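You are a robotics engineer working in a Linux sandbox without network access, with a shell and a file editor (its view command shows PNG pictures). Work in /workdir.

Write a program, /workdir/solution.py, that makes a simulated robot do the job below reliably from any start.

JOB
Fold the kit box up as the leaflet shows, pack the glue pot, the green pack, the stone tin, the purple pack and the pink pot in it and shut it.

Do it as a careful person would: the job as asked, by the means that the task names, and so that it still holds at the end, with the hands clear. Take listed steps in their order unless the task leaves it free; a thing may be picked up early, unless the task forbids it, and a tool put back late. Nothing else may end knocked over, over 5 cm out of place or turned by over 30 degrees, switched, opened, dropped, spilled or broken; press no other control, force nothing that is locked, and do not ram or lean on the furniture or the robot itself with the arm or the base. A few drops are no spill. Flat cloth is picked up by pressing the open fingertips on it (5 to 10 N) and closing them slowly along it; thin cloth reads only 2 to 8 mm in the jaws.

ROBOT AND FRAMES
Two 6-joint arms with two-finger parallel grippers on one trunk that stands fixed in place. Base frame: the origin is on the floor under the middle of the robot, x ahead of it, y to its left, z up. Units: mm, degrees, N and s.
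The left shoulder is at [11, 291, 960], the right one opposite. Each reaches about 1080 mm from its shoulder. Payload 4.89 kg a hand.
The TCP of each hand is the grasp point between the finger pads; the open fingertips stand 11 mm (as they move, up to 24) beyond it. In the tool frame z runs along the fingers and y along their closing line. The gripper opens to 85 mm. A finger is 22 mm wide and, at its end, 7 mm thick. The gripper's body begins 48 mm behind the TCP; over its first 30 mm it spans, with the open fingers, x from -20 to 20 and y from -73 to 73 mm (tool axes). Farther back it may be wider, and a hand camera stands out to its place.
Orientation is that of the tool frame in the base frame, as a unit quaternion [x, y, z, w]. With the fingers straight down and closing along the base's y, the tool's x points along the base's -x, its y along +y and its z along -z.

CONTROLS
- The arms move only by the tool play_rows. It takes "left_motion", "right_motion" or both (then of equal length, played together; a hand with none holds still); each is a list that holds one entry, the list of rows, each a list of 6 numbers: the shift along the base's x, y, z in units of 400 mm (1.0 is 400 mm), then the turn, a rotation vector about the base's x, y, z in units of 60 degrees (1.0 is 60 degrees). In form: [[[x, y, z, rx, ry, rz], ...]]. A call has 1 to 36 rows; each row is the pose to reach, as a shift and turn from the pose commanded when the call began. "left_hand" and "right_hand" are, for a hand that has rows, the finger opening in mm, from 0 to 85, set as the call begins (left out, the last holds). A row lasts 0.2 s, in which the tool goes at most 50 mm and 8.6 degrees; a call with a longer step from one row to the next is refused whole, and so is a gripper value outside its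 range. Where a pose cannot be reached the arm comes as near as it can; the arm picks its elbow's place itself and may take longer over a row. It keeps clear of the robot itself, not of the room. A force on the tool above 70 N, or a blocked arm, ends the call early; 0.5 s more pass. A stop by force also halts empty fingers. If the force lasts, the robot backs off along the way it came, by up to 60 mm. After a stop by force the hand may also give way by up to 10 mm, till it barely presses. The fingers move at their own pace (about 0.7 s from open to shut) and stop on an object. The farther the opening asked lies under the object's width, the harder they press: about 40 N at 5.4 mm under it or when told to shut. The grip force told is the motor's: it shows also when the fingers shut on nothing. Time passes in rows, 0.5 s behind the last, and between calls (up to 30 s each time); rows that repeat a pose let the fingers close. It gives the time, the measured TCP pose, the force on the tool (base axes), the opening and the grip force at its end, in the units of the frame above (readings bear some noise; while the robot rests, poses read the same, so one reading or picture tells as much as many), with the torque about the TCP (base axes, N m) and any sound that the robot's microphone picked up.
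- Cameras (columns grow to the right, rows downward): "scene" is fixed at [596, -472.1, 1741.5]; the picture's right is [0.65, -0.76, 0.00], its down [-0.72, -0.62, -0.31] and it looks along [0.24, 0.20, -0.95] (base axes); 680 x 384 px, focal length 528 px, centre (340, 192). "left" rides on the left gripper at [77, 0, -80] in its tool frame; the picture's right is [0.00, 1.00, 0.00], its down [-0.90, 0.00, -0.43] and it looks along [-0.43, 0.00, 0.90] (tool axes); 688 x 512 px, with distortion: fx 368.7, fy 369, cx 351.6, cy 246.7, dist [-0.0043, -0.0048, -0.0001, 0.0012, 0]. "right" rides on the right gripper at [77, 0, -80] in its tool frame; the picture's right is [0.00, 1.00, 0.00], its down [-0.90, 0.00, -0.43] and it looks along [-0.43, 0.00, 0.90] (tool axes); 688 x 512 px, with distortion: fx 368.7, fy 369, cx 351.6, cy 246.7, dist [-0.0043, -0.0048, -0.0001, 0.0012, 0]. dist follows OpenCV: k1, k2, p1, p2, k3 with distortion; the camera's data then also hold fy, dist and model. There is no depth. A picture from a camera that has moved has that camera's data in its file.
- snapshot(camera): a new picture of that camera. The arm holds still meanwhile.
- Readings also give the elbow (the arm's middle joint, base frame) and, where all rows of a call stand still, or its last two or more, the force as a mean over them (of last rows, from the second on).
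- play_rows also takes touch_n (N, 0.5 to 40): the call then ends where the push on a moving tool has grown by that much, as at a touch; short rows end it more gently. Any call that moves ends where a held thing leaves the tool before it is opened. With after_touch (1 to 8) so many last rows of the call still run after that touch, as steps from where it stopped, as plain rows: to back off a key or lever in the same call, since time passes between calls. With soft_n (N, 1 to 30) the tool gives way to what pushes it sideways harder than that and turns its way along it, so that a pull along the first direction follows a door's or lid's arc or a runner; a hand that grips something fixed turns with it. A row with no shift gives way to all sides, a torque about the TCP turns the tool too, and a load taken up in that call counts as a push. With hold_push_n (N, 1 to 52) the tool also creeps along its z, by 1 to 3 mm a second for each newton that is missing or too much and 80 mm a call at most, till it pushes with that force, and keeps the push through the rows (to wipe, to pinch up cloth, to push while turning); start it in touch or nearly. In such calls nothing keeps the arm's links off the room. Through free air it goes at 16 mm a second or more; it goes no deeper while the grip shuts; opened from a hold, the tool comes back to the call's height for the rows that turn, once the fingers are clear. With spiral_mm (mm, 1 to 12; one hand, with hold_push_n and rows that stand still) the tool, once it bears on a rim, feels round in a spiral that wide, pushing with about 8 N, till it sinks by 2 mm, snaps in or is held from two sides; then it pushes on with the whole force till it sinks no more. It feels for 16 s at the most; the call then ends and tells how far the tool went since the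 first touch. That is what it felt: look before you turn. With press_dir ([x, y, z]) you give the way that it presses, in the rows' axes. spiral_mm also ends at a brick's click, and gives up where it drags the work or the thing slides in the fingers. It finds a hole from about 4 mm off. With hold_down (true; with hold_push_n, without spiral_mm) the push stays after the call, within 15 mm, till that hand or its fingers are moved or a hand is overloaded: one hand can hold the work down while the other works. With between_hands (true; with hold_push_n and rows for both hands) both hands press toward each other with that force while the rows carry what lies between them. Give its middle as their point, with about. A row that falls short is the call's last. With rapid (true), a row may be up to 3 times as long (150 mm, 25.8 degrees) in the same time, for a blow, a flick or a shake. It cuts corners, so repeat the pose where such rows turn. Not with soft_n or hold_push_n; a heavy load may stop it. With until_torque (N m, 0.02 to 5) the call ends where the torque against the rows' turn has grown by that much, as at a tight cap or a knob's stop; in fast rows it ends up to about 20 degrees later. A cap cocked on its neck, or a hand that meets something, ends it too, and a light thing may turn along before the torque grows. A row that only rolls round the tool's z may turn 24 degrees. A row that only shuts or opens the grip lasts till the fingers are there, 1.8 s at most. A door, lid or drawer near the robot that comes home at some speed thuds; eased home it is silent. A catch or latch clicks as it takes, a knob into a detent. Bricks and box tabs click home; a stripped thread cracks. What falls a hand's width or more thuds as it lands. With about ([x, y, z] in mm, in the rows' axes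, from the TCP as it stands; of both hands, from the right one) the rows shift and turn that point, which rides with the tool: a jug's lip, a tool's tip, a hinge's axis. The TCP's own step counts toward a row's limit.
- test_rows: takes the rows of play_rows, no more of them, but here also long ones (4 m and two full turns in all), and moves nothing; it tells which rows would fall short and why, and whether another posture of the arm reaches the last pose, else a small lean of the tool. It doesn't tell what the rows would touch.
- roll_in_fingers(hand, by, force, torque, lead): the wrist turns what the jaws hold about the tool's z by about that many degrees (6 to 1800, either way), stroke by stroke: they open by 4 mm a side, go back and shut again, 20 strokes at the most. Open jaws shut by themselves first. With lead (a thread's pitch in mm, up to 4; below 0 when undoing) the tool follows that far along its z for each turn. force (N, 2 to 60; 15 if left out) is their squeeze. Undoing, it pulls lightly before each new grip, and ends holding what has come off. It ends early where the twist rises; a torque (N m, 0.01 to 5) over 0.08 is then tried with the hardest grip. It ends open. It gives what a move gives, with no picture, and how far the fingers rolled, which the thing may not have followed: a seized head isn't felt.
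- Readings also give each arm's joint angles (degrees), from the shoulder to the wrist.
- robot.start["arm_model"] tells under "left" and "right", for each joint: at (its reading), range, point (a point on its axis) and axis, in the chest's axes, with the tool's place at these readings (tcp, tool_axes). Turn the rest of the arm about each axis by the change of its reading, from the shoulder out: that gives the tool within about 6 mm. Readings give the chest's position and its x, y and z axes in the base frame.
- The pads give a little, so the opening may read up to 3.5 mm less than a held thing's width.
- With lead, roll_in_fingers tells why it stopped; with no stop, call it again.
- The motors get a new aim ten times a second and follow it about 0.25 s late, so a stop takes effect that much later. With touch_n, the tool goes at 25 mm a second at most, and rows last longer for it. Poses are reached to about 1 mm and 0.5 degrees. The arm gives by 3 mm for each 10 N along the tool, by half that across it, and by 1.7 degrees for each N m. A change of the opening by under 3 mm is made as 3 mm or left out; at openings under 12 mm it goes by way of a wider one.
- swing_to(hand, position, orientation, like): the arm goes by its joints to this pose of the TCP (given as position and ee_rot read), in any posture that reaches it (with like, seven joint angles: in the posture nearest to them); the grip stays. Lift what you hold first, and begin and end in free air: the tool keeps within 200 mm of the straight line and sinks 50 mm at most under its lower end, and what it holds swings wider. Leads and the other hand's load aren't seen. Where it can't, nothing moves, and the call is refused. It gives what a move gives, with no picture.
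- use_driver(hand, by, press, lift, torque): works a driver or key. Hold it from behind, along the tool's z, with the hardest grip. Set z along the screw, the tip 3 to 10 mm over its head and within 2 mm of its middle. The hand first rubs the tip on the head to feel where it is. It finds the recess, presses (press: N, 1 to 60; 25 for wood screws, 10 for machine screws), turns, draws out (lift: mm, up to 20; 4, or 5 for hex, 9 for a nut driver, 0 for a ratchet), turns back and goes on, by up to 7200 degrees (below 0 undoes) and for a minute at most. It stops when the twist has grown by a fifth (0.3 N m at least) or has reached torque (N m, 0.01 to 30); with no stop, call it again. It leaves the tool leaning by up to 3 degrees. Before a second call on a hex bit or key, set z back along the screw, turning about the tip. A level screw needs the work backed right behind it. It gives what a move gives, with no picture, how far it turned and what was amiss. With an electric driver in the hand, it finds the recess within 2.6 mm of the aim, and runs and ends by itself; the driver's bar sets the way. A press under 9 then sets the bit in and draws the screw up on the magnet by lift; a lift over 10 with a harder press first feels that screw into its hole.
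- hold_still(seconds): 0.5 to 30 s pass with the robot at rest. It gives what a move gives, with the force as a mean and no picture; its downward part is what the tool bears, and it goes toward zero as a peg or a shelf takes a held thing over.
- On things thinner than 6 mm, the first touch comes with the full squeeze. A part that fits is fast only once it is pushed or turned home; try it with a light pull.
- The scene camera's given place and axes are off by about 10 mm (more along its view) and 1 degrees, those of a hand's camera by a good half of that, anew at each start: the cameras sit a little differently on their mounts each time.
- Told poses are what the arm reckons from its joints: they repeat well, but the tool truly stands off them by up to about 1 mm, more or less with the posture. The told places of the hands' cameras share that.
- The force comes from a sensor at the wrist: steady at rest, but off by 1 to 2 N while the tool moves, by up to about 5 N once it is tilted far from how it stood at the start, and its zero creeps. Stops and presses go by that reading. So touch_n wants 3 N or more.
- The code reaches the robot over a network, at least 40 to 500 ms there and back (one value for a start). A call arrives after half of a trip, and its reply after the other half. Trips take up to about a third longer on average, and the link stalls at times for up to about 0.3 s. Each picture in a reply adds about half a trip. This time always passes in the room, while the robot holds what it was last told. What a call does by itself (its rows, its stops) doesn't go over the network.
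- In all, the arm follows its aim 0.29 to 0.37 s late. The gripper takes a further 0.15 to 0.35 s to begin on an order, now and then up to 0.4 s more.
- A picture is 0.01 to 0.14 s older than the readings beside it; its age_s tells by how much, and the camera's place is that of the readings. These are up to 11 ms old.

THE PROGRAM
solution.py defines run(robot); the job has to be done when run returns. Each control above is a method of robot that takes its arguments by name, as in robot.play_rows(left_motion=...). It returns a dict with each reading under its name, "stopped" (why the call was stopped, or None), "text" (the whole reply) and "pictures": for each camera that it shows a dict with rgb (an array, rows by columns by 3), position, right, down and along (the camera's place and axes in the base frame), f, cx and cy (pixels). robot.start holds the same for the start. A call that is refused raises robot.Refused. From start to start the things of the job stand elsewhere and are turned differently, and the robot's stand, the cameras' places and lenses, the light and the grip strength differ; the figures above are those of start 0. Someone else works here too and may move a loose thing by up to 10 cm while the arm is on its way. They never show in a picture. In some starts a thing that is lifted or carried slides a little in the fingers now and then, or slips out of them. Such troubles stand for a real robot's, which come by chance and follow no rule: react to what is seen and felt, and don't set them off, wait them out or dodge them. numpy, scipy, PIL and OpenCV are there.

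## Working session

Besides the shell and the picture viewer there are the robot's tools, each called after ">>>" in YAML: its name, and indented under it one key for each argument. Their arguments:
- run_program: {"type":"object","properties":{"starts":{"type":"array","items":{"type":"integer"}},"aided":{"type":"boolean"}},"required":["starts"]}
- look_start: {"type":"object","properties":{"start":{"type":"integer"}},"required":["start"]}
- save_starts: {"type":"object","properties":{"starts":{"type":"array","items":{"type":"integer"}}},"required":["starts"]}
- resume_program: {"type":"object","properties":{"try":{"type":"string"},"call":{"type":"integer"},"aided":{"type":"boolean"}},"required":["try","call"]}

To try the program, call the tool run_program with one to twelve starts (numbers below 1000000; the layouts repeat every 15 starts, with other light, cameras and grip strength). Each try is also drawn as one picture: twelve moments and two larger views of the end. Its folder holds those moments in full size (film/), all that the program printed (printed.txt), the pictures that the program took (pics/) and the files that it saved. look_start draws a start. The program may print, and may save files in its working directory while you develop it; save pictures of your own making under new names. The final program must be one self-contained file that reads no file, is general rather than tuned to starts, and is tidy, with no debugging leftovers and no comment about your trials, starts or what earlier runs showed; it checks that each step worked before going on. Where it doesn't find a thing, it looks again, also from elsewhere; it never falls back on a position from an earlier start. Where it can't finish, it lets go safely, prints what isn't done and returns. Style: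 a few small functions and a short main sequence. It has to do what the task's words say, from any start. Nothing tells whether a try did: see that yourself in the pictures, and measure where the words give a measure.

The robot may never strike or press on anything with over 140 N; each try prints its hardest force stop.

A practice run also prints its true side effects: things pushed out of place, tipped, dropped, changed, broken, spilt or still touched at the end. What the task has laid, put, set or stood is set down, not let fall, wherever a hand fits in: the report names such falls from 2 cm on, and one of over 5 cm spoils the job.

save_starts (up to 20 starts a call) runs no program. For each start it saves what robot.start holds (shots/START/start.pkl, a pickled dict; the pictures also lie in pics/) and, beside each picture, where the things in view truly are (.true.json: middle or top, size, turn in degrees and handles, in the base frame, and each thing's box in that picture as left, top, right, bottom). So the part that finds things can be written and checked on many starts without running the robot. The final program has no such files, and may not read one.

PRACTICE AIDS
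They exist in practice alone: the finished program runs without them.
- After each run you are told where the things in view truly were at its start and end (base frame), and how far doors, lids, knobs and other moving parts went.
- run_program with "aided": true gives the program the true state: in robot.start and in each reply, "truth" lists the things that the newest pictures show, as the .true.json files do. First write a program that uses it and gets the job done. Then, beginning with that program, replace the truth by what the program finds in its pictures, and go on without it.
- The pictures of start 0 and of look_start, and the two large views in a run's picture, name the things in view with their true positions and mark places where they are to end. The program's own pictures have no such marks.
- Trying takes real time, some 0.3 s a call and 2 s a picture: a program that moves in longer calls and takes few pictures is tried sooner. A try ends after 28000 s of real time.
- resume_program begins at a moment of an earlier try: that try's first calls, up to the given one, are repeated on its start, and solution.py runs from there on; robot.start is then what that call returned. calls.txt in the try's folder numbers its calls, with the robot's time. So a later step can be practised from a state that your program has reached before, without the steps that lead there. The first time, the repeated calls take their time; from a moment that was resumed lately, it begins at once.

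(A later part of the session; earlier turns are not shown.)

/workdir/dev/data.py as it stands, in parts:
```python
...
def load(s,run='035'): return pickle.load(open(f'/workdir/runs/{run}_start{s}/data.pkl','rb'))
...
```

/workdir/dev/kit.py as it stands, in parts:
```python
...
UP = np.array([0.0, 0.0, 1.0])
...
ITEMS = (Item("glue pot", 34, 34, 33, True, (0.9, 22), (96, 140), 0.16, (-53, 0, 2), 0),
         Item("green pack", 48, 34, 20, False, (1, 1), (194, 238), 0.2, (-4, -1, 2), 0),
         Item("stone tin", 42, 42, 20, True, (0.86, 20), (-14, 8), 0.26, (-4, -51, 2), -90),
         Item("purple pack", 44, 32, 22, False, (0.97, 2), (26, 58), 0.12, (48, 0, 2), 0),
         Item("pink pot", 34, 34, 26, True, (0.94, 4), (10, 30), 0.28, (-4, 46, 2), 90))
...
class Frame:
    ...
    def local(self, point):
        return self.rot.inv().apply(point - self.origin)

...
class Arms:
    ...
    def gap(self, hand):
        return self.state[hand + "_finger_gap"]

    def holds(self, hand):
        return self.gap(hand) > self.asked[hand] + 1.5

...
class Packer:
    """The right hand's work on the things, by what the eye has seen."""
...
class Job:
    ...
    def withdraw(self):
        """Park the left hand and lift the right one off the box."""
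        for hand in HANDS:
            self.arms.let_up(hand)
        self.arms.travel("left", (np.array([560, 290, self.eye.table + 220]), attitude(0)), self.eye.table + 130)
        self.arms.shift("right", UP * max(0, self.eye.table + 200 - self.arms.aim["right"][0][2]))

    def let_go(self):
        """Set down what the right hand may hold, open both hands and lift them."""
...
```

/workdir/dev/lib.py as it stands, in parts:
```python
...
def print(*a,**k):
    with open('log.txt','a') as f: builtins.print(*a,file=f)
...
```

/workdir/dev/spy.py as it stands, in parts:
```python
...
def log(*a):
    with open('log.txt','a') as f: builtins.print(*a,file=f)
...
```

```bash
cd /workdir/dev; cat > droptest.py <<'E'
"""practice only: each thing is let fall once near the box's wall, or is taken 14 mm too high"""
import kit, numpy as np
from kit import *
from spy import log, f1
def body(r):
    rng=np.random.default_rng(int(r.start['pictures']['scene']['rgb'].sum())); S={'drop':None,'high':0}
    play=Arms.play
    def play2(s,paths,**o):
        p=paths.get('right')
        if S['drop'] and p and len(paths)==1 and s.holds('right') and 'touch_n' not in o:
            L=[S['box'].local(q[0]+q[1].apply([0,0,16])) for q in [s.aim['right']]+p]
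            k=next((i for i in range(len(p)) if L[i+1][0]<S['drop']<=L[i][0] and L[i+1][1]>-90),None)
            if k is not None:
                a=([s.aim['right']]+p)[k]; t=(L[k][0]-S['drop'])/(L[k][0]-L[k+1][0]); S['drop']=None
                why=play(s,{'right':p[:k]+[(a[0]+(p[k][0]-a[0])*t,p[k][1])]},**o)
                if why: return why
                log('DROP now'); play(s,{'right':[s.aim['right']]*1+p[k:]},right_hand=float(s.gap('right')+6)); return ''
        return play(s,paths,**o)
    Arms.play=play2
    grasp=Packer.grasp
    def grasp2(s,item,grip):
        g=s.eye.seen[item]; s.eye.seen[item]=g._replace(place=g.place+UP*S['high']); S['high']=0
        try: grasp(s,item,grip)
        finally: s.eye.seen[item]=g
    Packer.grasp=grasp2
    pack=Job.pack
    def pack2(s,item):
        c=rng.choice([118,102,94,86,78,70,55,0]); log('CASE',item.name,c); S.update(drop=c,high=0 if c else 12,box=s.eye.box)
        try: pack(s,item); log('RESULT ok',item.name,c)
        except Stuck as e: log('RESULT FAIL',item.name,c,e); s.let_go(); s.withdraw()
        S.update(drop=None,high=0)
    Job.pack=pack2
    kit.run(r)
    log('FINAL',[(i.name,r.truth[i.name]['centre'],r.truth[i.name]['tilt']) for i in ITEMS])
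E
cat > ../solution.py <<'E'
import sys; sys.path.insert(0,'/workdir/dev')
import devrun, droptest
def run(robot): devrun.run(robot, droptest.body)
E
python3 - <<'E'
import pickle
s=pickle.load(open('/workdir/shots/0/start.pkl','rb')); print(s['pictures'].keys())
import droptest
E
python3 dry.py 0f 7
```

```text
dict_keys(['scene', 'right', 'left'])
0 1080 [(('fold the far wing', 'arms'), 14)]
7 259 []
```

>>> run_program:
  starts: [60,61,62,63,64,65,66,67,68,69]
  aided: true

```text
start 60: the program ran to its end; ended at 1588 s after 621 calls; force stops 0; side effects: kit stones was dropped, not set down; stone tin was let fall 7 cm into its place; picture: runs/042_start60/film.png
truly, at the start (base frame, mm): kit box middle [731.0, -222.0, 741.0], turned -167.0 degrees; glue pot middle [976.0, -88.0, 756.0], turned 174.0 degrees; kit box inside top [731.0, -224.0, 742.0], turned -167.0 degrees; green pack middle [1012.0, -204.0, 750.0], turned -21.0 degrees; stone tin middle [952.0, -333.0, 750.0], turned -36.0 degrees; purple pack middle [1007.0, -447.0, 751.0], turned -92.0 degrees; pink pot middle [1024.0, -365.0, 753.0], turned -96.0 degrees; brown tray middle [730.0, 153.0, 751.0], turned -90.0 degrees; kit box inner wall middle [693.0, -62.0, 741.0], turned to -0.0 degrees (shut 90.0, open 0.0); kit box wall top middle [700.0, -90.0, 741.0], turned to -0.0 degrees (shut 90.0, open 0.0); kit box right front ear middle [597.0, -144.0, 741.0], turned to -0.0 degrees (shut 90.0, open 0.0); kit box front wall middle [706.0, -118.0, 741.0], turned to -0.0 degrees (shut 90.0, open 0.0); ring stand middle [757.0, 296.0, 763.0], turned 0.0 degrees; kit box left front ear middle [816.0, -92.0, 741.0], turned to -0.0 degrees (shut 90.0, open 0.0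); kit box right back ear middle [646.0, -351.0, 741.0], turned to 0.0 degrees (shut 90.0, open 0.0); kit box right side middle [621.0, -248.0, 741.0], turned to 0.0 degrees (shut 90.0, open 0.0)
truly, at the end (base frame, mm): kit box middle [625.0, -49.0, 741.0], turned -180.0 degrees; glue pot middle [810.0, -79.0, 756.0], turned -101.0 degrees; kit box inside top [625.0, -50.0, 742.0], turned -180.0 degrees; green pack middle [621.0, -48.0, 752.0], turned -1.0 degrees; kit box lid middle [625.0, -53.0, 791.0], turned to 92.1 degrees (shut 90.0, open 0.0); kit box right lid wing middle [545.0, -50.0, 770.0], turned to 95.6 degrees (shut 90.0, open 0.0); kit box right back ear middle [568.0, -127.0, 768.0], turned to 89.7 degrees (shut 90.0, open 0.0); kit box right side middle [539.0, -49.0, 768.0], turned to 89.4 degrees (shut 90.0, open 0.0); kit box back wall middle [626.0, -129.0, 768.0], turned to 90.1 degrees (shut 90.0, open 0.0); kit box wall top middle [625.0, 29.0, 794.0], turned to 82.8 degrees (shut 90.0, open 0.0); kit box right front ear middle [568.0, 29.0, 768.0], turned to 89.6 degrees (shut 90.0, open 0.0); kit box left back ear middle [683.0, -126.0, 768.0], turned to 89.7 degrees (shut 90.0, open 0.0); kit box inner wall middle [625.0, 26.0, 769.0], turned to 96.4 degrees (shut 90.0, open 0.0); kit box lid flap middle [625.0, 23.0, 766.0], turned to 88.1 degrees (shut 90.0, open 0.0); kit box front wall middle [625.0, 32.0, 768.0], turned to 89.5 degrees (shut 90.0, open 0.0); kit box left lid wing middle [707.0, -50.0, 770.0], turned to 91.4 degrees (shut 90.0, open 0.0)
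truly, parts that move: kit box inner wall turns from 90 (shut) to 0 (open) degrees: -0 at the start, -0 to 142.4 on the way, 96.4 at the end; kit box wall top turns from 90 (shut) to 0 (open) degrees: -0 at the start, -0 to 84.4 on the way, 82.8 at the end; kit box right front ear turns from 90 (shut) to 0 (open) degrees: -0 at the start, -54.1 to 141 on the way, 89.6 at the end; kit box front wall turns from 90 (shut) to 0 (open) degrees: -0 at the start, -0 to 90.5 on the way, 89.5 at the end; kit box left front ear turns from 90 (shut) to 0 (open) degrees: -0 at the start, -50.3 to 140.3 on the way, 89.6 at the end; kit box right back ear turns from 90 (shut) to 0 (open) degrees: 0 at the start, -54.1 to 143.3 on the way, 89.7 at the end; kit box right side turns from 90 (shut) to 0 (open) degrees: 0 at the start, 0 to 154.5 on the way, 89.4 at the end; kit box right lid wing turns from 90 (shut) to 0 (open) degrees: 0 at the start, 0 to 161.7 on the way, 95.6 at the end
Done: move the glue pot to a better place
Done: move the green pack to a better place
Done: move the purple pack to a better place
Trouble in the step 'move the pink pot to a better place': it is not in the fingers
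Done: move the pink pot to a better place
Done: raise the far side
Done: raise the near side
Done: fold the back ears in
Done: fold the front ears in
Done: crease the inner wall
Done: raise the front wall
Done: lock the front wall
Done: fold the lid's flap
Done: fold the far wing
Done: fold the near wing
Done: raise the back wall
Trouble in the step 'pack the glue pot': it is not in the fingers
Trouble in the step 'pack the green pack': it is not in the fingers
Done: pack the green pack
Trouble in the step 'pack the stone tin': it is not in the fingers
Trouble in the step 'pack the stone tin': something is in the fingers' way
Trouble in the step 'pack the stone tin': something is in the fingers' way
Trouble in the step 'pack the stone tin': something is in the fingers' way
Trouble in the step 'pack the stone tin': something is in the fingers' way
Trouble in the step 'pack the stone tin': something is in the fingers' way
Done: pack the purple pack
Done: pack the pink pot
Done: shut the lid

start 61: the program ran to its end; ended at 1343 s after 550 calls; force stops 0; side effects: none; picture: runs/042_start61/film.png
truly, at the start (base frame, mm): kit box middle [785.0, -156.0, 741.0], turned 172.0 degrees; glue pot middle [944.0, -353.0, 756.0], turned 32.0 degrees; kit box inside top [784.0, -158.0, 742.0], turned 172.0 degrees; green pack middle [914.0, -478.0, 750.0], turned -158.0 degrees; stone tin middle [991.0, -15.0, 750.0], turned 121.0 degrees; purple pack middle [985.0, -139.0, 751.0], turned -157.0 degrees; pink pot middle [981.0, -473.0, 753.0], turned 58.0 degrees; brown tray middle [730.0, 153.0, 751.0], turned -90.0 degrees; kit box right lid wing middle [654.0, -353.0, 741.0], turned to 0.0 degrees (shut 90.0, open 0.0); kit box right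 front ear middle [688.0, -35.0, 741.0], turned to -0.0 degrees (shut 90.0, open 0.0); kit box right back ear middle [659.0, -246.0, 741.0], turned to 0.0 degrees (shut 90.0, open 0.0); ring stand middle [757.0, 296.0, 763.0], turned 0.0 degrees; kit box inner wall middle [807.0, 7.0, 741.0], turned to -0.0 degrees (shut 90.0, open 0.0); kit box lid flap middle [743.0, -461.0, 741.0], turned to 0.0 degrees (shut 90.0, open 0.0); kit box wall top middle [803.0, -21.0, 741.0], turned to -0.0 degrees (shut 90.0, open 0.0); kit box right side middle [673.0, -141.0, 741.0], turned to -0.0 degrees (shut 90.0, open 0.0)
truly, at the end (base frame, mm): kit box middle [667.0, -122.0, 741.0], turned -80.0 degrees; glue pot middle [643.0, -180.0, 759.0], turned 118.0 degrees; kit box inside top [669.0, -121.0, 742.0], turned -80.0 degrees; green pack middle [655.0, -48.0, 766.0], turned -156.0 degrees; stone tin middle [904.0, -136.0, 750.0], turned 121.0 degrees; purple pack middle [921.0, -212.0, 751.0], turned -166.0 degrees; pink pot middle [978.0, -286.0, 753.0], turned 58.0 degrees; kit box wall top middle [590.0, -136.0, 794.0], turned to 84.3 degrees (shut 90.0, open 0.0); kit box right side middle [683.0, -207.0, 768.0], turned to 89.1 degrees (shut 90.0, open 0.0); kit box right front ear middle [601.0, -192.0, 768.0], turned to 89.6 degrees (shut 90.0, open 0.0); kit box inner wall middle [594.0, -135.0, 768.0], turned to 94.9 degrees (shut 90.0, open 0.0); kit box front wall middle [588.0, -136.0, 768.0], turned to 89.5 degrees (shut 90.0, open 0.0); kit box right back ear middle [756.0, -164.0, 768.0], turned to 85.9 degrees (shut 90.0, open 0.0); kit box left front ear middle [580.0, -79.0, 768.0], turned to 89.6 degrees (shut 90.0, open 0.0); kit box left side middle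 [652.0, -37.0, 768.0], turned to 89.5 degrees (shut 90.0, open 0.0); kit box left back ear middle [736.0, -50.0, 768.0], turned to 83.5 degrees (shut 90.0, open 0.0)
truly, parts that move: kit box right lid wing turns from 90 (shut) to 0 (open) degrees: 0 at the start, 0 to 160.1 on the way, 95.2 at the end; kit box right front ear turns from 90 (shut) to 0 (open) degrees: -0 at the start, -54.8 to 140.2 on the way, 89.6 at the end; kit box right back ear turns from 90 (shut) to 0 (open) degrees: 0 at the start, -54.7 to 146.2 on the way, 85.9 at the end; kit box inner wall turns from 90 (shut) to 0 (open) degrees: -0 at the start, -0 to 141.3 on the way, 94.9 at the end; kit box lid flap turns from 90 (shut) to 0 (open) degrees: 0 at the start, 0 to 107 on the way, 62 at the end; kit box wall top turns from 90 (shut) to 0 (open) degrees: -0 at the start, -0 to 85.8 on the way, 84.3 at the end; kit box right side turns from 90 (shut) to 0 (open) degrees: -0 at the start, -0 to 154.7 on the way, 89.1 at the end; kit box lid turns from 90 (shut) to 0 (open) degrees: 0 at the start, -8.4 to 12.3 on the way, -3.3 at the end
Done: move the green pack to a better place
Done: move the stone tin to a better place
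Done: move the purple pack to a better place
Done: move the pink pot to a better place
Done: raise the far side
Done: raise the near side
Done: fold the back ears in
Done: fold the front ears in
Done: crease the inner wall
Done: raise the front wall
Done: lock the front wall
Done: fold the lid's flap
Done: fold the far wing
Done: fold the near wing
Done: raise the back wall
Done: pack the glue pot
Trouble in the step 'pack the green pack': it is not in the fingers
Trouble in the step 'pack the green pack': something is in the fingers' way
Trouble in the step 'pack the purple pack': something is in the fingers' way
Trouble in the step 'shut the lid': the box is not to be seen
Trouble in the step 'shut the lid': the box is not to be seen
Trouble in the step 'shut the lid': the box is not to be seen
Not done: shut the lid (it did not work in several goes), and all that follows it.

start 62: the program ran to its end; ended at 1369 s after 594 calls; force stops 0; side effects: kit backs was dropped, not set down; green pack was let fall 7 cm into its place; picture: runs/042_start62/film.png
truly, at the start (base frame, mm): kit box middle [739.0, -256.0, 741.0], turned -168.0 degrees; glue pot middle [997.0, -195.0, 756.0], turned -175.0 degrees; kit box inside top [740.0, -257.0, 742.0], turned -168.0 degrees; green pack middle [911.0, -133.0, 750.0], turned -86.0 degrees; stone tin middle [928.0, -232.0, 750.0], turned 154.0 degrees; purple pack middle [977.0, -355.0, 751.0], turned 47.0 degrees; pink pot middle [965.0, -437.0, 753.0], turned -93.0 degrees; kit box right side middle [629.0, -279.0, 741.0], turned to 0.0 degrees (shut 90.0, open 0.0); kit box right back ear middle [651.0, -383.0, 741.0], turned to 0.0 degrees (shut 90.0, open 0.0); brown tray middle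 [730.0, 103.0, 751.0], turned -90.0 degrees; kit box right front ear middle [607.0, -174.0, 741.0], turned to -0.0 degrees (shut 90.0, open 0.0); kit box right lid wing middle [683.0, -485.0, 741.0], turned to 0.0 degrees (shut 90.0, open 0.0); kit box inner wall middle [705.0, -95.0, 741.0], turned to -0.0 degrees (shut 90.0, open 0.0); kit box back wall middle [762.0, -360.0, 741.0], turned to -0.0 degrees (shut 90.0, open 0.0); kit box wall top middle [711.0, -123.0, 741.0], turned to -0.0 degrees (shut 90.0, open 0.0); ring stand middle [757.0, 247.0, 763.0], turned 0.0 degrees
truly, at the end (base frame, mm): kit box middle [755.0, 5.0, 763.0], turned 11.0 degrees; glue pot middle [829.0, -85.0, 756.0], turned 104.0 degrees; kit box inside top [755.0, 6.0, 764.0], turned 11.0 degrees; green pack middle [766.0, 13.0, 774.0], turned 99.0 degrees; stone tin middle [678.0, 26.0, 785.0], turned -74.0 degrees; purple pack middle [718.0, -6.0, 775.0], turned -83.0 degrees; pink pot middle [699.0, -59.0, 777.0], turned 143.0 degrees; kit box left lid wing middle [641.0, 177.0, 840.0], turned to 96.9 degrees (shut 90.0, open 0.0); kit box wall top middle [770.0, -72.0, 816.0], turned to 87.3 degrees (shut 90.0, open 0.0); kit box left front ear middle [714.0, -83.0, 789.0], turned to 89.6 degrees (shut 90.0, open 0.0); kit box front wall middle [771.0, -75.0, 790.0], turned to 89.5 degrees (shut 90.0, open 0.0); kit box inner wall middle [769.0, -69.0, 790.0], turned to 91.9 degrees (shut 90.0, open 0.0); kit box lid middle [718.0, 197.0, 820.0], turned to -2.2 degrees (shut 90.0, open 0.0); kit box left side middle [671.0, -12.0, 790.0], turned to 90.0 degrees (shut 90.0, open 0.0); kit box right front ear middle [826.0, -61.0, 790.0], turned to 89.6 degrees (shut 90.0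, open 0.0); kit box right lid wing middle [799.0, 207.0, 840.0], turned to 94.7 degrees (shut 90.0, open 0.0)
truly, parts that move: kit box right side turns from 90 (shut) to 0 (open) degrees: 0 at the start, -0.1 to 153.5 on the way, 89.1 at the end; kit box right back ear turns from 90 (shut) to 0 (open) degrees: 0 at the start, -50.5 to 142.2 on the way, 84.5 at the end; kit box right front ear turns from 90 (shut) to 0 (open) degrees: -0 at the start, -50.6 to 139.6 on the way, 89.6 at the end; kit box right lid wing turns from 90 (shut) to 0 (open) degrees: 0 at the start, 0 to 160.3 on the way, 94.7 at the end; kit box inner wall turns from 90 (shut) to 0 (open) degrees: -0 at the start, -0 to 141.7 on the way, 91.9 at the end; kit box back wall turns from 90 (shut) to 0 (open) degrees: -0 at the start, -1.2 to 35.7 on the way, 32.2 at the end; kit box wall top turns from 90 (shut) to 0 (open) degrees: -0 at the start, -0 to 89 on the way, 87.3 at the end; kit box front wall turns from 90 (shut) to 0 (open) degrees: -0 at the start, -0.1 to 90.5 on the way, 89.5 at the end
Done: move the glue pot to a better place
Done: raise the far side
Done: raise the near side
Done: fold the back ears in
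Done: fold the front ears in
Done: crease the inner wall
Done: raise the front wall
Done: lock the front wall
Done: fold the lid's flap
Done: fold the far wing
Done: fold the near wing
Done: raise the back wall
Trouble in the step 'pack the glue pot': it is not in the fingers
Trouble in the step 'pack the green pack': it is not in the fingers
Done: pack the green pack
Trouble in the step 'pack the stone tin': it is not in the fingers
Trouble in the step 'pack the purple pack': it is not in the fingers
Done: pack the purple pack
Trouble in the step 'pack the pink pot': it is not in the fingers
Trouble in the step 'shut the lid': the box is not to be seen
Trouble in the step 'shut the lid': the box is not to be seen
Trouble in the step 'shut the lid': the box is not to be seen
Not done: shut the lid (it did not work in several goes), and all that follows it.

start 63: the program ran to its end; ended at 1494 s after 678 calls; force stops 0; side effects: none; picture: runs/042_start63/film.png
truly, at the start (base frame, mm): kit box middle [736.0, -182.0, 741.0], turned 153.0 degrees; glue pot middle [965.0, -32.0, 756.0], turned 46.0 degrees; kit box inside top [735.0, -184.0, 742.0], turned 153.0 degrees; green pack middle [975.0, -115.0, 750.0], turned 52.0 degrees; stone tin middle [906.0, -282.0, 750.0], turned -88.0 degrees; purple pack middle [970.0, -288.0, 751.0], turned 150.0 degrees; pink pot middle [944.0, -360.0, 753.0], turned 118.0 degrees; brown tray middle [730.0, 153.0, 751.0], turned -90.0 degrees; kit box right lid wing middle [548.0, -326.0, 741.0], turned to 0.0 degrees (shut 90.0, open 0.0); kit box lid flap middle [597.0, -457.0, 741.0], turned to 0.0 degrees (shut 90.0, open 0.0); ring stand middle [757.0, 296.0, 763.0], turned 0.0 degrees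; kit box lid middle [641.0, -369.0, 741.0], turned to -0.0 degrees (shut 90.0, open 0.0); kit box right back ear middle [588.0, -226.0, 741.0], turned to 0.0 degrees (shut 90.0, open 0.0); kit box right front ear middle [684.0, -36.0, 741.0], turned to -0.0 degrees (shut 90.0, open 0.0); kit box back wall middle [688.0, -278.0, 741.0], turned to -0.0 degrees (shut 90.0, open 0.0); kit box left lid wing middle [731.0, -419.0, 741.0], turned to 0.0 degrees (shut 90.0, open 0.0)
truly, at the end (base frame, mm): kit box middle [750.0, 39.0, 760.0], turned 21.0 degrees; glue pot middle [817.0, 48.0, 779.0], turned -123.0 degrees; kit box inside top [750.0, 41.0, 761.0], turned 21.0 degrees; green pack middle [770.0, 37.0, 778.0], turned -98.0 degrees; stone tin middle [752.0, 88.0, 780.0], turned -47.0 degrees; purple pack middle [718.0, 19.0, 768.0], turned 15.0 degrees; pink pot middle [705.0, -34.0, 761.0], turned 10.0 degrees; kit box lid flap middle [659.0, 246.0, 931.0], turned to 63.0 degrees (shut 90.0, open 0.0); kit box left lid wing middle [610.0, 161.0, 871.0], turned to 95.9 degrees (shut 90.0, open 0.0); kit box lid middle [681.0, 200.0, 859.0], turned to -0.7 degrees (shut 90.0, open 0.0); kit box wall top middle [779.0, -41.0, 799.0], turned to 83.6 degrees (shut 90.0, open 0.0); kit box left front ear middle [725.0, -57.0, 769.0], turned to 89.6 degrees (shut 90.0, open 0.0); kit box right lid wing middle [759.0, 219.0, 881.0], turned to 96.6 degrees (shut 90.0, open 0.0); kit box left side middle [670.0, 4.0, 780.0], turned to 89.8 degrees (shut 90.0, open 0.0); kit box inner wall middle [777.0, -34.0, 774.0], turned to 95.6 degrees (shut 90.0, open 0.0); kit box front wall middle [780.0, -39.0, 773.0], turned to 89.5 degrees (shut 90.0, open 0.0)
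truly, parts that move: kit box right lid wing turns from 90 (shut) to 0 (open) degrees: 0 at the start, 0 to 163.3 on the way, 96.6 at the end; kit box lid flap turns from 90 (shut) to 0 (open) degrees: 0 at the start, 0 to 108.6 on the way, 63 at the end; kit box lid turns from 90 (shut) to 0 (open) degrees: -0 at the start, -1.2 to 10.8 on the way, -0.7 at the end; kit box right back ear turns from 90 (shut) to 0 (open) degrees: 0 at the start, -52 to 142.3 on the way, 84.4 at the end; kit box right front ear turns from 90 (shut) to 0 (open) degrees: -0 at the start, -52 to 141.8 on the way, 89.6 at the end; kit box back wall turns from 90 (shut) to 0 (open) degrees: -0 at the start, -1.2 to 35.8 on the way, 31.7 at the end; kit box left lid wing turns from 90 (shut) to 0 (open) degrees: 0 at the start, 0 to 162.4 on the way, 95.9 at the end; kit box inner wall turns from 90 (shut) to 0 (open) degrees: -0 at the start, -0 to 141.7 on the way, 95.6 at the end
Done: move the glue pot to a better place
Done: move the green pack to a better place
Done: raise the far side
Done: raise the near side
Done: fold the back ears in
Done: fold the front ears in
Done: crease the inner wall
Done: raise the front wall
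Done: lock the front wall
Done: fold the lid's flap
Done: fold the far wing
Done: fold the near wing
Done: raise the back wall
Trouble in the step 'pack the glue pot': it is not in the fingers
Done: pack the glue pot
Trouble in the step 'pack the green pack': it is not in the fingers
Done: pack the green pack
Trouble in the step 'pack the stone tin': it is not in the fingers
Done: pack the stone tin
Trouble in the step 'pack the purple pack': it is not in the fingers
Done: pack the purple pack
Trouble in the step 'pack the pink pot': it is not in the fingers
Trouble in the step 'shut the lid': the box is not to be seen
Trouble in the step 'shut the lid': the box is not to be seen
Trouble in the step 'shut the lid': the box is not to be seen
Not done: shut the lid (it did not work in several goes), and all that follows it.

start 64: the program ran to its end; ended at 2076 s after 862 calls; force stops 0; side effects: kit glue was dropped, not set down; kit pearls was dropped, not set down; glue pot was let fall 7 cm into its place; pink pot was let fall 7 cm into its place; picture: runs/042_start64/film.png
truly, at the start (base frame, mm): kit box middle [796.0, -148.0, 741.0], turned -179.0 degrees; glue pot middle [978.0, -110.0, 756.0], turned -5.0 degrees; kit box inside top [796.0, -150.0, 742.0], turned -179.0 degrees; green pack middle [992.0, -183.0, 750.0], turned -29.0 degrees; stone tin middle [996.0, -259.0, 750.0], turned -61.0 degrees; purple pack middle [1024.0, -17.0, 751.0], turned -59.0 degrees; pink pot middle [962.0, -466.0, 753.0], turned -77.0 degrees; kit box right front ear middle [682.0, -43.0, 741.0], turned to -0.0 degrees (shut 90.0, open 0.0); brown tray middle [730.0, 153.0, 751.0], turned -90.0 degrees; kit box inner wall middle [793.0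, 17.0, 741.0], turned to -0.0 degrees (shut 90.0, open 0.0); kit box right lid wing middle [696.0, -363.0, 741.0], turned to 0.0 degrees (shut 90.0, open 0.0); kit box wall top middle [793.0, -12.0, 741.0], turned to -0.0 degrees (shut 90.0, open 0.0); kit box right back ear middle [685.0, -256.0, 741.0], turned to 0.0 degrees (shut 90.0, open 0.0); kit box right side middle [683.0, -150.0, 741.0], turned to -0.0 degrees (shut 90.0, open 0.0); kit box front wall middle [794.0, -41.0, 741.0], turned to -0.0 degrees (shut 90.0, open 0.0); ring stand middle [757.0, 296.0, 763.0], turned 0.0 degrees
truly, at the end (base frame, mm): kit box middle [705.0, -41.0, 741.0], turned 179.0 degrees; glue pot middle [761.0, -25.0, 759.0], turned 80.0 degrees; kit box inside top [705.0, -42.0, 742.0], turned 179.0 degrees; purple pack middle [734.0, -58.0, 758.0], turned -84.0 degrees; kit box lid middle [705.0, -47.0, 791.0], turned to 94.6 degrees (shut 90.0, open 0.0); kit box right lid wing middle [625.0, -43.0, 770.0], turned to 95.3 degrees (shut 90.0, open 0.0); kit box right back ear middle [647.0, -118.0, 767.0], turned to 89.6 degrees (shut 90.0, open 0.0); kit box right side middle [620.0, -40.0, 768.0], turned to 91.4 degrees (shut 90.0, open 0.0); kit box back wall middle [704.0, -122.0, 768.0], turned to 87.8 degrees (shut 90.0, open 0.0); kit box wall top middle [706.0, 37.0, 794.0], turned to 84.0 degrees (shut 90.0, open 0.0); kit box right front ear middle [650.0, 38.0, 767.0], turned to 89.6 degrees (shut 90.0, open 0.0); kit box left back ear middle [761.0, -119.0, 767.0], turned to 89.6 degrees (shut 90.0, open 0.0); kit box inner wall middle [706.0, 34.0, 768.0], turned to 95.1 degrees (shut 90.0, open 0.0); kit box lid flap middle [706.0, 30.0, 765.0], turned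 to 85.3 degrees (shut 90.0, open 0.0); kit box front wall middle [706.0, 40.0, 768.0], turned to 89.5 degrees (shut 90.0, open 0.0); kit box left lid wing middle [785.0, -45.0, 770.0], turned to 97.0 degrees (shut 90.0, open 0.0)
truly, parts that move: kit box right front ear turns from 90 (shut) to 0 (open) degrees: -0 at the start, -46.1 to 140.8 on the way, 89.6 at the end; kit box inner wall turns from 90 (shut) to 0 (open) degrees: -0 at the start, -0 to 143.6 on the way, 95.1 at the end; kit box right lid wing turns from 90 (shut) to 0 (open) degrees: 0 at the start, 0 to 161.3 on the way, 95.3 at the end; kit box wall top turns from 90 (shut) to 0 (open) degrees: -0 at the start, -0.3 to 85.7 on the way, 84 at the end; kit box right back ear turns from 90 (shut) to 0 (open) degrees: 0 at the start, -46 to 142.2 on the way, 89.6 at the end; kit box right side turns from 90 (shut) to 0 (open) degrees: -0 at the start, -0.1 to 152.3 on the way, 91.4 at the end; kit box front wall turns from 90 (shut) to 0 (open) degrees: -0 at the start, -0.1 to 90.5 on the way, 89.5 at the end; kit box left front ear turns from 90 (shut) to 0 (open) degrees: -0 at the start, -43.9 to 140.2 on the way, 89.6 at the end
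Trouble in the step 'move the glue pot to a better place': it is not in the fingers
Done: move the glue pot to a better place
Done: move the green pack to a better place
Done: move the purple pack to a better place
Done: move the pink pot to a better place
Done: raise the far side
Done: raise the near side
Done: fold the back ears in
Done: fold the front ears in
Done: crease the inner wall
Done: raise the front wall
Done: lock the front wall
Done: fold the lid's flap
Done: fold the far wing
Done: fold the near wing
Done: raise the back wall
Trouble in the step 'pack the glue pot': it is not in the fingers
Trouble in the step 'pack the green pack': it is not in the fingers
Done: pack the green pack
Trouble in the step 'pack the stone tin': it is not in the fingers
Done: pack the stone tin
Trouble in the step 'pack the purple pack': it is not in the fingers
Trouble in the step 'pack the pink pot': it is not in the fingers
Trouble in the step 'pack the pink pot': it is not in the fingers
Trouble in the step 'pack the pink pot': something is in the fingers' way
Trouble in the step 'pack the pink pot': something is in the fingers' way
Trouble in the step 'pack the pink pot': something is in the fingers' way
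Trouble in the step 'pack the pink pot': something is in the fingers' way
Trouble in the step 'pack the pink pot': something is in the fingers' way
Done: shut the lid

start 65: the program ran to its end; ended at 1551 s after 673 calls; force stops 0; side effects: kit stones was dropped, not set down; kit pearls was dropped, not set down; stone tin was let fall 8 cm into its place; purple pack was let fall 5 cm into its place; pink pot was let fall 7 cm into its place; picture: runs/042_start65/film.png
truly, at the start (base frame, mm): kit box middle [772.0, -244.0, 741.0], turned 175.0 degrees; glue pot middle [980.0, -159.0, 756.0], turned -105.0 degrees; kit box inside top [772.0, -245.0, 742.0], turned 175.0 degrees; green pack middle [974.0, -265.0, 750.0], turned -84.0 degrees; stone tin middle [1004.0, -399.0, 750.0], turned -106.0 degrees; purple pack middle [838.0, 7.0, 751.0], turned -62.0 degrees; pink pot middle [947.0, -470.0, 753.0], turned 86.0 degrees; kit box right lid wing middle [650.0, -446.0, 741.0], turned to 0.0 degrees (shut 90.0, open 0.0); kit box right back ear middle [651.0, -339.0, 741.0], turned to 0.0 degrees (shut 90.0, open 0.0); kit box lid middle [753.0, -452.0, 741.0], turned to 0.0 degrees (shut 90.0, open 0.0); kit box right side middle [660.0, -233.0, 741.0], turned to -0.0 degrees (shut 90.0, open 0.0); kit box lid flap middle [744.0, -550.0, 741.0], turned to 0.0 degrees (shut 90.0, open 0.0); kit box back wall middle [762.0, -350.0, 741.0], turned to -0.0 degrees (shut 90.0, open 0.0); brown tray middle [730.0, 153.0, 751.0], turned -90.0 degrees; kit box right front ear middle [671.0, -127.0, 741.0], turned to -0.0 degrees (shut 90.0, open 0.0); kit box left lid wing middle [855.0, -465.0, 741.0], turned to 0.0 degrees (shut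 90.0, open 0.0)
truly, at the end (base frame, mm): 
truly, parts that move: kit box right lid wing turns from 90 (shut) to 0 (open) degrees: 0 at the start, 0 to 162.8 on the way, 96.7 at the end; kit box right back ear turns from 90 (shut) to 0 (open) degrees: 0 at the start, -58.1 to 145.9 on the way, 86.2 at the end; kit box lid turns from 90 (shut) to 0 (open) degrees: 0 at the start, -1.2 to 10.7 on the way, -0.2 at the end; kit box right side turns from 90 (shut) to 0 (open) degrees: -0 at the start, -0 to 155.6 on the way, 89 at the end; kit box lid flap turns from 90 (shut) to 0 (open) degrees: 0 at the start, 0 to 108.4 on the way, 63.2 at the end; kit box back wall turns from 90 (shut) to 0 (open) degrees: -0 at the start, -1.2 to 35.8 on the way, 35.7 at the end; kit box right front ear turns from 90 (shut) to 0 (open) degrees: -0 at the start, -58.2 to 137.8 on the way, 89.6 at the end; kit box left lid wing turns from 90 (shut) to 0 (open) degrees: 0 at the start, 0 to 163.3 on the way, 97 at the end
Done: move the purple pack to a better place
Done: move the pink pot to a better place
Done: raise the far side
Done: raise the near side
Done: fold the back ears in
Done: fold the front ears in
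Done: crease the inner wall
Done: raise the front wall
Done: lock the front wall
Done: fold the lid's flap
Done: fold the far wing
Done: fold the near wing
Done: raise the back wall
Done: pack the glue pot
Trouble in the step 'pack the green pack': it is not in the fingers
Done: pack the green pack
Trouble in the step 'pack the stone tin': it is not in the fingers
Trouble in the step 'pack the purple pack': it is not in the fingers
Done: pack the purple pack
Trouble in the step 'pack the pink pot': it is not in the fingers
Trouble in the step 'pack the pink pot': something is in the fingers' way
Trouble in the step 'pack the pink pot': something is in the fingers' way
Trouble in the step 'pack the pink pot': something is in the fingers' way
Trouble in the step 'pack the pink pot': something is in the fingers' way
Trouble in the step 'pack the pink pot': something is in the fingers' way
Trouble in the step 'pack the pink pot': something is in the fingers' way
Done: shut the lid

start 66: the program ran to its end; ended at 1737 s after 727 calls; force stops 0; side effects: kit glue was dropped, not set down; kit backs was dropped, not set down; kit stones was dropped, not set down; kit pearls was dropped, not set down; glue pot was let fall 8 cm into its place; green pack was let fall 7 cm into its place; picture: runs/042_start66/film.png
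truly, at the start (base frame, mm): kit box middle [752.0, -202.0, 741.0], turned 164.0 degrees; glue pot middle [951.0, -87.0, 756.0], turned 11.0 degrees; kit box inside top [752.0, -203.0, 742.0], turned 164.0 degrees; green pack middle [952.0, -223.0, 750.0], turned -36.0 degrees; stone tin middle [917.0, -326.0, 750.0], turned -101.0 degrees; purple pack middle [1004.0, -362.0, 751.0], turned 66.0 degrees; pink pot middle [976.0, -464.0, 753.0], turned -27.0 degrees; kit box right lid wing middle [595.0, -379.0, 741.0], turned to 0.0 degrees (shut 90.0, open 0.0); kit box right back ear middle [615.0, -273.0, 741.0], turned to 0.0 degrees (shut 90.0, open 0.0); brown tray middle [730.0, 153.0, 751.0], turned -90.0 degrees; kit box right side middle [644.0, -171.0, 741.0], turned to -0.0 degrees (shut 90.0, open 0.0); kit box right front ear middle [673.0, -68.0, 741.0], turned to -0.0 degrees (shut 90.0, open 0.0); kit box lid middle [695.0, -403.0, 741.0], turned to 0.0 degrees (shut 90.0, open 0.0); kit box back wall middle [723.0, -305.0, 741.0], turned to -0.0 degrees (shut 90.0, open 0.0); kit box lid flap middle [668.0, -498.0, 741.0], turned to 0.0 degrees (shut 90.0, open 0.0); ring stand middle [757.0, 296.0, 763.0], turned 0.0 degrees
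truly, at the end (base frame, mm): kit box middle [704.0, -44.0, 741.0], turned -180.0 degrees; glue pot middle [822.0, -40.0, 757.0], turned -55.0 degrees; kit box inside top [704.0, -45.0, 742.0], turned -180.0 degrees; stone tin middle [810.0, -97.0, 761.0], turned -100.0 degrees; purple pack middle [914.0, -150.0, 751.0], turned 66.0 degrees; kit box lid middle [704.0, -49.0, 792.0], turned to 92.6 degrees (shut 90.0, open 0.0); kit box right lid wing middle [624.0, -46.0, 771.0], turned to 97.2 degrees (shut 90.0, open 0.0); kit box right back ear middle [646.0, -122.0, 768.0], turned to 89.6 degrees (shut 90.0, open 0.0); kit box right side middle [618.0, -44.0, 768.0], turned to 89.4 degrees (shut 90.0, open 0.0); kit box back wall middle [704.0, -125.0, 768.0], turned to 89.0 degrees (shut 90.0, open 0.0); kit box wall top middle [704.0, 34.0, 794.0], turned to 82.9 degrees (shut 90.0, open 0.0); kit box right front ear middle [647.0, 34.0, 768.0], turned to 89.6 degrees (shut 90.0, open 0.0); kit box left back ear middle [762.0, -121.0, 768.0], turned to 89.5 degrees (shut 90.0, open 0.0); kit box lid flap middle [704.0, 28.0, 768.0], turned to 87.5 degrees (shut 90.0, open 0.0); kit box inner wall middle [704.0, 31.0, 769.0], turned to 96.3 degrees (shut 90.0, open 0.0); kit box front wall middle [704.0, 37.0, 768.0], turned to 89.5 degrees (shut 90.0, open 0.0)
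truly, parts that move: kit box right lid wing turns from 90 (shut) to 0 (open) degrees: 0 at the start, 0 to 163.6 on the way, 97.2 at the end; kit box right back ear turns from 90 (shut) to 0 (open) degrees: 0 at the start, -47.7 to 141.9 on the way, 89.6 at the end; kit box right side turns from 90 (shut) to 0 (open) degrees: -0 at the start, -0 to 152.8 on the way, 89.4 at the end; kit box right front ear turns from 90 (shut) to 0 (open) degrees: -0 at the start, -47.7 to 142 on the way, 89.6 at the end; kit box lid turns from 90 (shut) to 0 (open) degrees: 0 at the start, -1.2 to 92.6 on the way, 92.6 at the end; kit box back wall turns from 90 (shut) to 0 (open) degrees: -0 at the start, -1.3 to 90.5 on the way, 89 at the end; kit box lid flap turns from 90 (shut) to 0 (open) degrees: 0 at the start, 0 to 113.7 on the way, 87.5 at the end; kit box inner wall turns from 90 (shut) to 0 (open) degrees: -0 at the start, -0 to 140.7 on the way, 96.3 at the end
Trouble in the step 'move the pink pot to a better place': it is not in the fingers
Done: move the pink pot to a better place
Done: raise the far side
Done: raise the near side
Done: fold the back ears in
Done: fold the front ears in
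Done: crease the inner wall
Done: raise the front wall
Done: lock the front wall
Done: fold the lid's flap
Done: fold the far wing
Done: fold the near wing
Done: raise the back wall
Trouble in the step 'pack the glue pot': it is not in the fingers
Trouble in the step 'pack the green pack': it is not in the fingers
Trouble in the step 'pack the green pack': something is in the fingers' way
Trouble in the step 'pack the green pack': something is in the fingers' way
Trouble in the step 'pack the green pack': something is in the fingers' way
Trouble in the step 'pack the green pack': something is in the fingers' way
Trouble in the step 'pack the green pack': something is in the fingers' way
Trouble in the step 'pack the green pack': something is in the fingers' way
Trouble in the step 'pack the stone tin': it is not in the fingers
Trouble in the step 'pack the purple pack': it is not in the fingers
Trouble in the step 'pack the purple pack': it is not in the fingers
Trouble in the step 'pack the pink pot': it is not in the fingers
Done: pack the pink pot
Done: shut the lid

start 67: the program ran to its end; ended at 1466 s after 591 calls; force stops 0; side effects: kit glue was dropped, not set down; kit stones was dropped, not set down; kit leaves was dropped, not set down; glue pot was let fall 7 cm into its place; stone tin was let fall 7 cm into its place; purple pack was let fall 8 cm into its place; picture: runs/042_start67/film.png
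truly, at the start (base frame, mm): kit box middle [762.0, -203.0, 741.0], turned 178.0 degrees; glue pot middle [957.0, -94.0, 756.0], turned -161.0 degrees; kit box inside top [762.0, -204.0, 742.0], turned 178.0 degrees; green pack middle [986.0, -201.0, 750.0], turned -113.0 degrees; stone tin middle [951.0, -314.0, 750.0], turned 17.0 degrees; purple pack middle [934.0, -426.0, 751.0], turned 91.0 degrees; pink pot middle [998.0, -401.0, 753.0], turned -7.0 degrees; kit box right front ear middle [653.0, -92.0, 741.0], turned to -0.0 degrees (shut 90.0, open 0.0); kit box inner wall middle [767.0, -38.0, 741.0], turned to -0.0 degrees (shut 90.0, open 0.0); brown tray middle [730.0, 153.0, 751.0], turned -90.0 degrees; kit box wall top middle [766.0, -67.0, 741.0], turned to -0.0 degrees (shut 90.0, open 0.0); kit box front wall middle [765.0, -96.0, 741.0], turned to -0.0 degrees (shut 90.0, open 0.0); kit box right lid wing middle [652.0, -412.0, 741.0], turned to 0.0 degrees (shut 90.0, open 0.0); kit box right side middle [649.0, -199.0, 741.0], turned to -0.0 degrees (shut 90.0, open 0.0); kit box right back ear middle [646.0, -306.0, 741.0], turned to 0.0 degrees (shut 90.0, open 0.0); kit box left front ear middle [877.0, -99.0, 741.0], turned to -0.0 degrees (shut 90.0, open 0.0)
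truly, at the end (base frame, mm): kit box middle [703.0, -43.0, 741.0], turned -179.0 degrees; glue pot middle [814.0, 3.0, 757.0], turned 84.0 degrees; kit box inside top [703.0, -44.0, 742.0], turned -179.0 degrees; green pack middle [698.0, -43.0, 752.0], turned -89.0 degrees; stone tin middle [739.0, -97.0, 752.0], turned -99.0 degrees; purple pack middle [749.0, -40.0, 753.0], turned -178.0 degrees; pink pot middle [698.0, 4.0, 756.0], turned 103.0 degrees; kit box lid middle [703.0, -49.0, 792.0], turned to 93.5 degrees (shut 90.0, open 0.0); kit box right lid wing middle [623.0, -47.0, 772.0], turned to 96.0 degrees (shut 90.0, open 0.0); kit box right back ear middle [646.0, -121.0, 768.0], turned to 89.5 degrees (shut 90.0, open 0.0); kit box right side middle [617.0, -44.0, 768.0], turned to 89.5 degrees (shut 90.0, open 0.0); kit box back wall middle [704.0, -124.0, 768.0], turned to 87.7 degrees (shut 90.0, open 0.0); kit box wall top middle [702.0, 35.0, 794.0], turned to 81.9 degrees (shut 90.0, open 0.0); kit box right front ear middle [645.0, 34.0, 768.0], turned to 89.6 degrees (shut 90.0, open 0.0); kit box left back ear middle [762.0, -120.0, 768.0], turned to 89.5 degrees (shut 90.0, open 0.0); kit box lid flap middle [702.0, 28.0, 768.0], turned to 86.3 degrees (shut 90.0, open 0.0)
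truly, parts that move: kit box right front ear turns from 90 (shut) to 0 (open) degrees: -0 at the start, -51.1 to 140.2 on the way, 89.6 at the end; kit box inner wall turns from 90 (shut) to 0 (open) degrees: -0 at the start, -0 to 141.3 on the way, 97.3 at the end; kit box wall top turns from 90 (shut) to 0 (open) degrees: -0 at the start, -0 to 82.6 on the way, 81.9 at the end; kit box front wall turns from 90 (shut) to 0 (open) degrees: -0 at the start, -0.1 to 90.5 on the way, 89.5 at the end; kit box right lid wing turns from 90 (shut) to 0 (open) degrees: 0 at the start, 0 to 162.4 on the way, 96 at the end; kit box right side turns from 90 (shut) to 0 (open) degrees: -0 at the start, -0.1 to 153.6 on the way, 89.5 at the end; kit box right back ear turns from 90 (shut) to 0 (open) degrees: 0 at the start, -51 to 147.5 on the way, 89.5 at the end; kit box left front ear turns from 90 (shut) to 0 (open) degrees: -0 at the start, -42.7 to 138.7 on the way, 89.6 at the end
Done: raise the far side
Done: raise the near side
Done: fold the back ears in
Done: fold the front ears in
Done: crease the inner wall
Done: raise the front wall
Done: lock the front wall
Done: fold the lid's flap
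Done: fold the far wing
Done: fold the near wing
Done: raise the back wall
Trouble in the step 'pack the glue pot': it is not in the fingers
Trouble in the step 'pack the green pack': it is not in the fingers
Done: pack the green pack
Trouble in the step 'pack the stone tin': it is not in the fingers
Trouble in the step 'pack the stone tin': it is not in the fingers
Trouble in the step 'pack the purple pack': it is not in the fingers
Done: pack the purple pack
Trouble in the step 'pack the pink pot': it is not in the fingers
Done: pack the pink pot
Done: shut the lid

start 68: the program ran to its end; ended at 2100 s after 918 calls; force stops 0; side effects: kit glue was dropped, not set down; glue pot was let fall 6 cm into its place; green pack was let fall 3 cm into its place; pink pot was let fall 4 cm into its place; picture: runs/042_start68/film.png
truly, at the start (base frame, mm): kit box middle [770.0, -181.0, 741.0], turned -179.0 degrees; glue pot middle [998.0, -252.0, 756.0], turned -6.0 degrees; kit box inside top [770.0, -183.0, 742.0], turned -179.0 degrees; green pack middle [976.0, -12.0, 750.0], turned -26.0 degrees; stone tin middle [972.0, -166.0, 750.0], turned -90.0 degrees; purple pack middle [991.0, -424.0, 751.0], turned -84.0 degrees; pink pot middle [924.0, -481.0, 753.0], turned 131.0 degrees; kit box right lid wing middle [673.0, -397.0, 741.0], turned to 0.0 degrees (shut 90.0, open 0.0); kit box right back ear middle [661.0, -290.0, 741.0], turned to 0.0 degrees (shut 90.0, open 0.0); kit box right front ear middle [656.0, -77.0, 741.0], turned to -0.0 degrees (shut 90.0, open 0.0); kit box right side middle [658.0, -184.0, 741.0], turned to -0.0 degrees (shut 90.0, open 0.0); kit box lid middle [775.0, -391.0, 741.0], turned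 to 0.0 degrees (shut 90.0, open 0.0); kit box lid flap middle [778.0, -489.0, 741.0], turned to 0.0 degrees (shut 90.0, open 0.0); kit box back wall middle [773.0, -288.0, 741.0], turned to -0.0 degrees (shut 90.0, open 0.0); brown tray middle [730.0, 153.0, 751.0], turned -90.0 degrees; kit box inner wall middle [767.0, -16.0, 741.0], turned to -0.0 degrees (shut 90.0, open 0.0)
truly, at the end (base frame, mm): kit box middle [707.0, -52.0, 741.0], turned -177.0 degrees; kit box inside top [707.0, -53.0, 742.0], turned -177.0 degrees; green pack middle [758.0, 0.0, 759.0], turned 2.0 degrees; stone tin middle [705.0, -103.0, 752.0], turned 115.0 degrees; purple pack middle [851.0, -40.0, 751.0], turned -72.0 degrees; pink pot middle [763.0, -2.0, 793.0], turned -87.0 degrees; kit box lid middle [707.0, -59.0, 804.0], turned to 85.0 degrees (shut 90.0, open 0.0); kit box right lid wing middle [626.0, -57.0, 784.0], turned to 94.1 degrees (shut 90.0, open 0.0); kit box right back ear middle [653.0, -132.0, 768.0], turned to 89.4 degrees (shut 90.0, open 0.0); kit box lid flap middle [703.0, 18.0, 793.0], turned to 92.2 degrees (shut 90.0, open 0.0); kit box back wall middle [711.0, -133.0, 768.0], turned to 87.1 degrees (shut 90.0, open 0.0); kit box wall top middle [702.0, 26.0, 794.0], turned to 82.8 degrees (shut 90.0, open 0.0); kit box right side middle [620.0, -56.0, 768.0], turned to 89.6 degrees (shut 90.0, open 0.0); kit box left lid wing middle [787.0, -49.0, 784.0], turned to 94.1 degrees (shut 90.0, open 0.0); kit box left back ear middle [768.0, -126.0, 767.0], turned to 89.5 degrees (shut 90.0, open 0.0); kit box inner wall middle [703.0, 23.0, 769.0], turned to 96.3 degrees (shut 90.0, open 0.0)
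truly, parts that move: kit box right lid wing turns from 90 (shut) to 0 (open) degrees: 0 at the start, 0 to 162.2 on the way, 94.1 at the end; kit box right back ear turns from 90 (shut) to 0 (open) degrees: 0 at the start, -56.4 to 144.2 on the way, 89.4 at the end; kit box right front ear turns from 90 (shut) to 0 (open) degrees: -0 at the start, -56.5 to 140.6 on the way, 89.6 at the end; kit box right side turns from 90 (shut) to 0 (open) degrees: -0 at the start, -0.1 to 155.1 on the way, 89.6 at the end; kit box lid turns from 90 (shut) to 0 (open) degrees: 0 at the start, -1.2 to 85.5 on the way, 85 at the end; kit box lid flap turns from 90 (shut) to 0 (open) degrees: 0 at the start, 0 to 114.4 on the way, 92.2 at the end; kit box back wall turns from 90 (shut) to 0 (open) degrees: -0 at the start, -0.9 to 90.6 on the way, 87.1 at the end; kit box inner wall turns from 90 (shut) to 0 (open) degrees: -0 at the start, -0 to 141.4 on the way, 96.3 at the end
Done: move the green pack to a better place
Done: move the purple pack to a better place
Done: move the pink pot to a better place
Done: raise the far side
Done: raise the near side
Done: fold the back ears in
Done: fold the front ears in
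Done: crease the inner wall
Done: raise the front wall
Done: lock the front wall
Done: fold the lid's flap
Done: fold the far wing
Done: fold the near wing
Done: raise the back wall
Trouble in the step 'pack the glue pot': it is not in the fingers
Trouble in the step 'pack the green pack': it is not in the fingers
Trouble in the step 'pack the green pack': something is in the fingers' way
Trouble in the step 'pack the green pack': something is in the fingers' way
Trouble in the step 'pack the green pack': something is in the fingers' way
Trouble in the step 'pack the green pack': something is in the fingers' way
Trouble in the step 'pack the green pack': something is in the fingers' way
Trouble in the step 'pack the green pack': something is in the fingers' way
Trouble in the step 'pack the stone tin': it is not in the fingers
Done: pack the stone tin
Trouble in the step 'pack the purple pack': it is not in the fingers
Trouble in the step 'pack the pink pot': it is not in the fingers
Trouble in the step 'pack the pink pot': something is in the fingers' way
Trouble in the step 'pack the pink pot': something is in the fingers' way
Trouble in the step 'pack the pink pot': something is in the fingers' way
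Trouble in the step 'pack the pink pot': something is in the fingers' way
Trouble in the step 'pack the pink pot': something is in the fingers' way
Trouble in the step 'pack the pink pot': something is in the fingers' way
Not done: shut the lid (it did not work in several goes), and all that follows it.

start 69: the program ran to its end; ended at 1497 s after 671 calls; force stops 0; side effects: kit glue was dropped, not set down; kit stones was dropped, not set down; kit leaves was dropped, not set down; kit pearls was dropped, not set down; glue pot was let fall 7 cm into its place; stone tin was let fall 8 cm into its place; picture: runs/042_start69/film.png
truly, at the start (base frame, mm): kit box middle [743.0, -200.0, 741.0], turned -159.0 degrees; glue pot middle [953.0, -80.0, 756.0], turned 100.0 degrees; kit box inside top [743.0, -202.0, 742.0], turned -159.0 degrees; green pack middle [991.0, -169.0, 750.0], turned 55.0 degrees; stone tin middle [988.0, -246.0, 750.0], turned -73.0 degrees; purple pack middle [977.0, -320.0, 751.0], turned -82.0 degrees; pink pot middle [980.0, -442.0, 753.0], turned 96.0 degrees; kit box right back ear middle [677.0, -340.0, 741.0], turned to 0.0 degrees (shut 90.0, open 0.0); kit box inner wall middle [683.0, -47.0, 741.0], turned to -0.0 degrees (shut 90.0, open 0.0); kit box right lid wing middle [725.0, -436.0, 741.0], turned to 0.0 degrees (shut 90.0, open 0.0); kit box right side middle [638.0, -241.0, 741.0], turned to 0.0 degrees (shut 90.0, open 0.0); kit box wall top middle [693.0, -74.0, 741.0], turned to -0.0 degrees (shut 90.0, open 0.0); brown tray middle [730.0, 153.0, 751.0], turned -90.0 degrees; kit box right front ear middle [599.0, -142.0, 741.0], turned to -0.0 degrees (shut 90.0, open 0.0);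 kit box front wall middle [704.0, -101.0, 741.0], turned to -0.0 degrees (shut 90.0, open 0.0); kit box back wall middle [782.0, -300.0, 741.0], turned to -0.0 degrees (shut 90.0, open 0.0)
truly, at the end (base frame, mm): 
truly, parts that move: kit box right back ear turns from 90 (shut) to 0 (open) degrees: 0 at the start, -47.8 to 143.8 on the way, 85.2 at the end; kit box inner wall turns from 90 (shut) to 0 (open) degrees: -0 at the start, -0 to 140.7 on the way, 92.8 at the end; kit box right lid wing turns from 90 (shut) to 0 (open) degrees: 0 at the start, 0 to 161.7 on the way, 95.9 at the end; kit box right side turns from 90 (shut) to 0 (open) degrees: 0 at the start, 0 to 152.8 on the way, 89.1 at the end; kit box wall top turns from 90 (shut) to 0 (open) degrees: -0 at the start, -0 to 88 on the way, 86.4 at the end; kit box right front ear turns from 90 (shut) to 0 (open) degrees: -0 at the start, -47.8 to 140.4 on the way, 89.6 at the end; kit box front wall turns from 90 (shut) to 0 (open) degrees: -0 at the start, -0.1 to 90.5 on the way, 89.5 at the end; kit box back wall turns from 90 (shut) to 0 (open) degrees: -0 at the start, -1.2 to 35.9 on the way, 35.7 at the end
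Done: move the green pack to a better place
Done: raise the far side
Done: raise the near side
Done: fold the back ears in
Done: fold the front ears in
Done: crease the inner wall
Done: raise the front wall
Done: lock the front wall
Done: fold the lid's flap
Done: fold the far wing
Done: fold the near wing
Done: raise the back wall
Trouble in the step 'pack the glue pot': it is not in the fingers
Trouble in the step 'pack the green pack': it is not in the fingers
Done: pack the green pack
Trouble in the step 'pack the stone tin': it is not in the fingers
Trouble in the step 'pack the purple pack': it is not in the fingers
Done: pack the purple pack
Trouble in the step 'pack the pink pot': it is not in the fingers
Trouble in the step 'pack the pink pot': something is in the fingers' way
Trouble in the step 'pack the pink pot': something is in the fingers' way
Trouble in the step 'pack the pink pot': something is in the fingers' way
Trouble in the step 'pack the pink pot': something is in the fingers' way
Trouble in the step 'pack the pink pot': something is in the fingers' way
Trouble in the step 'pack the pink pot': something is in the fingers' way
Done: shut the lid
```

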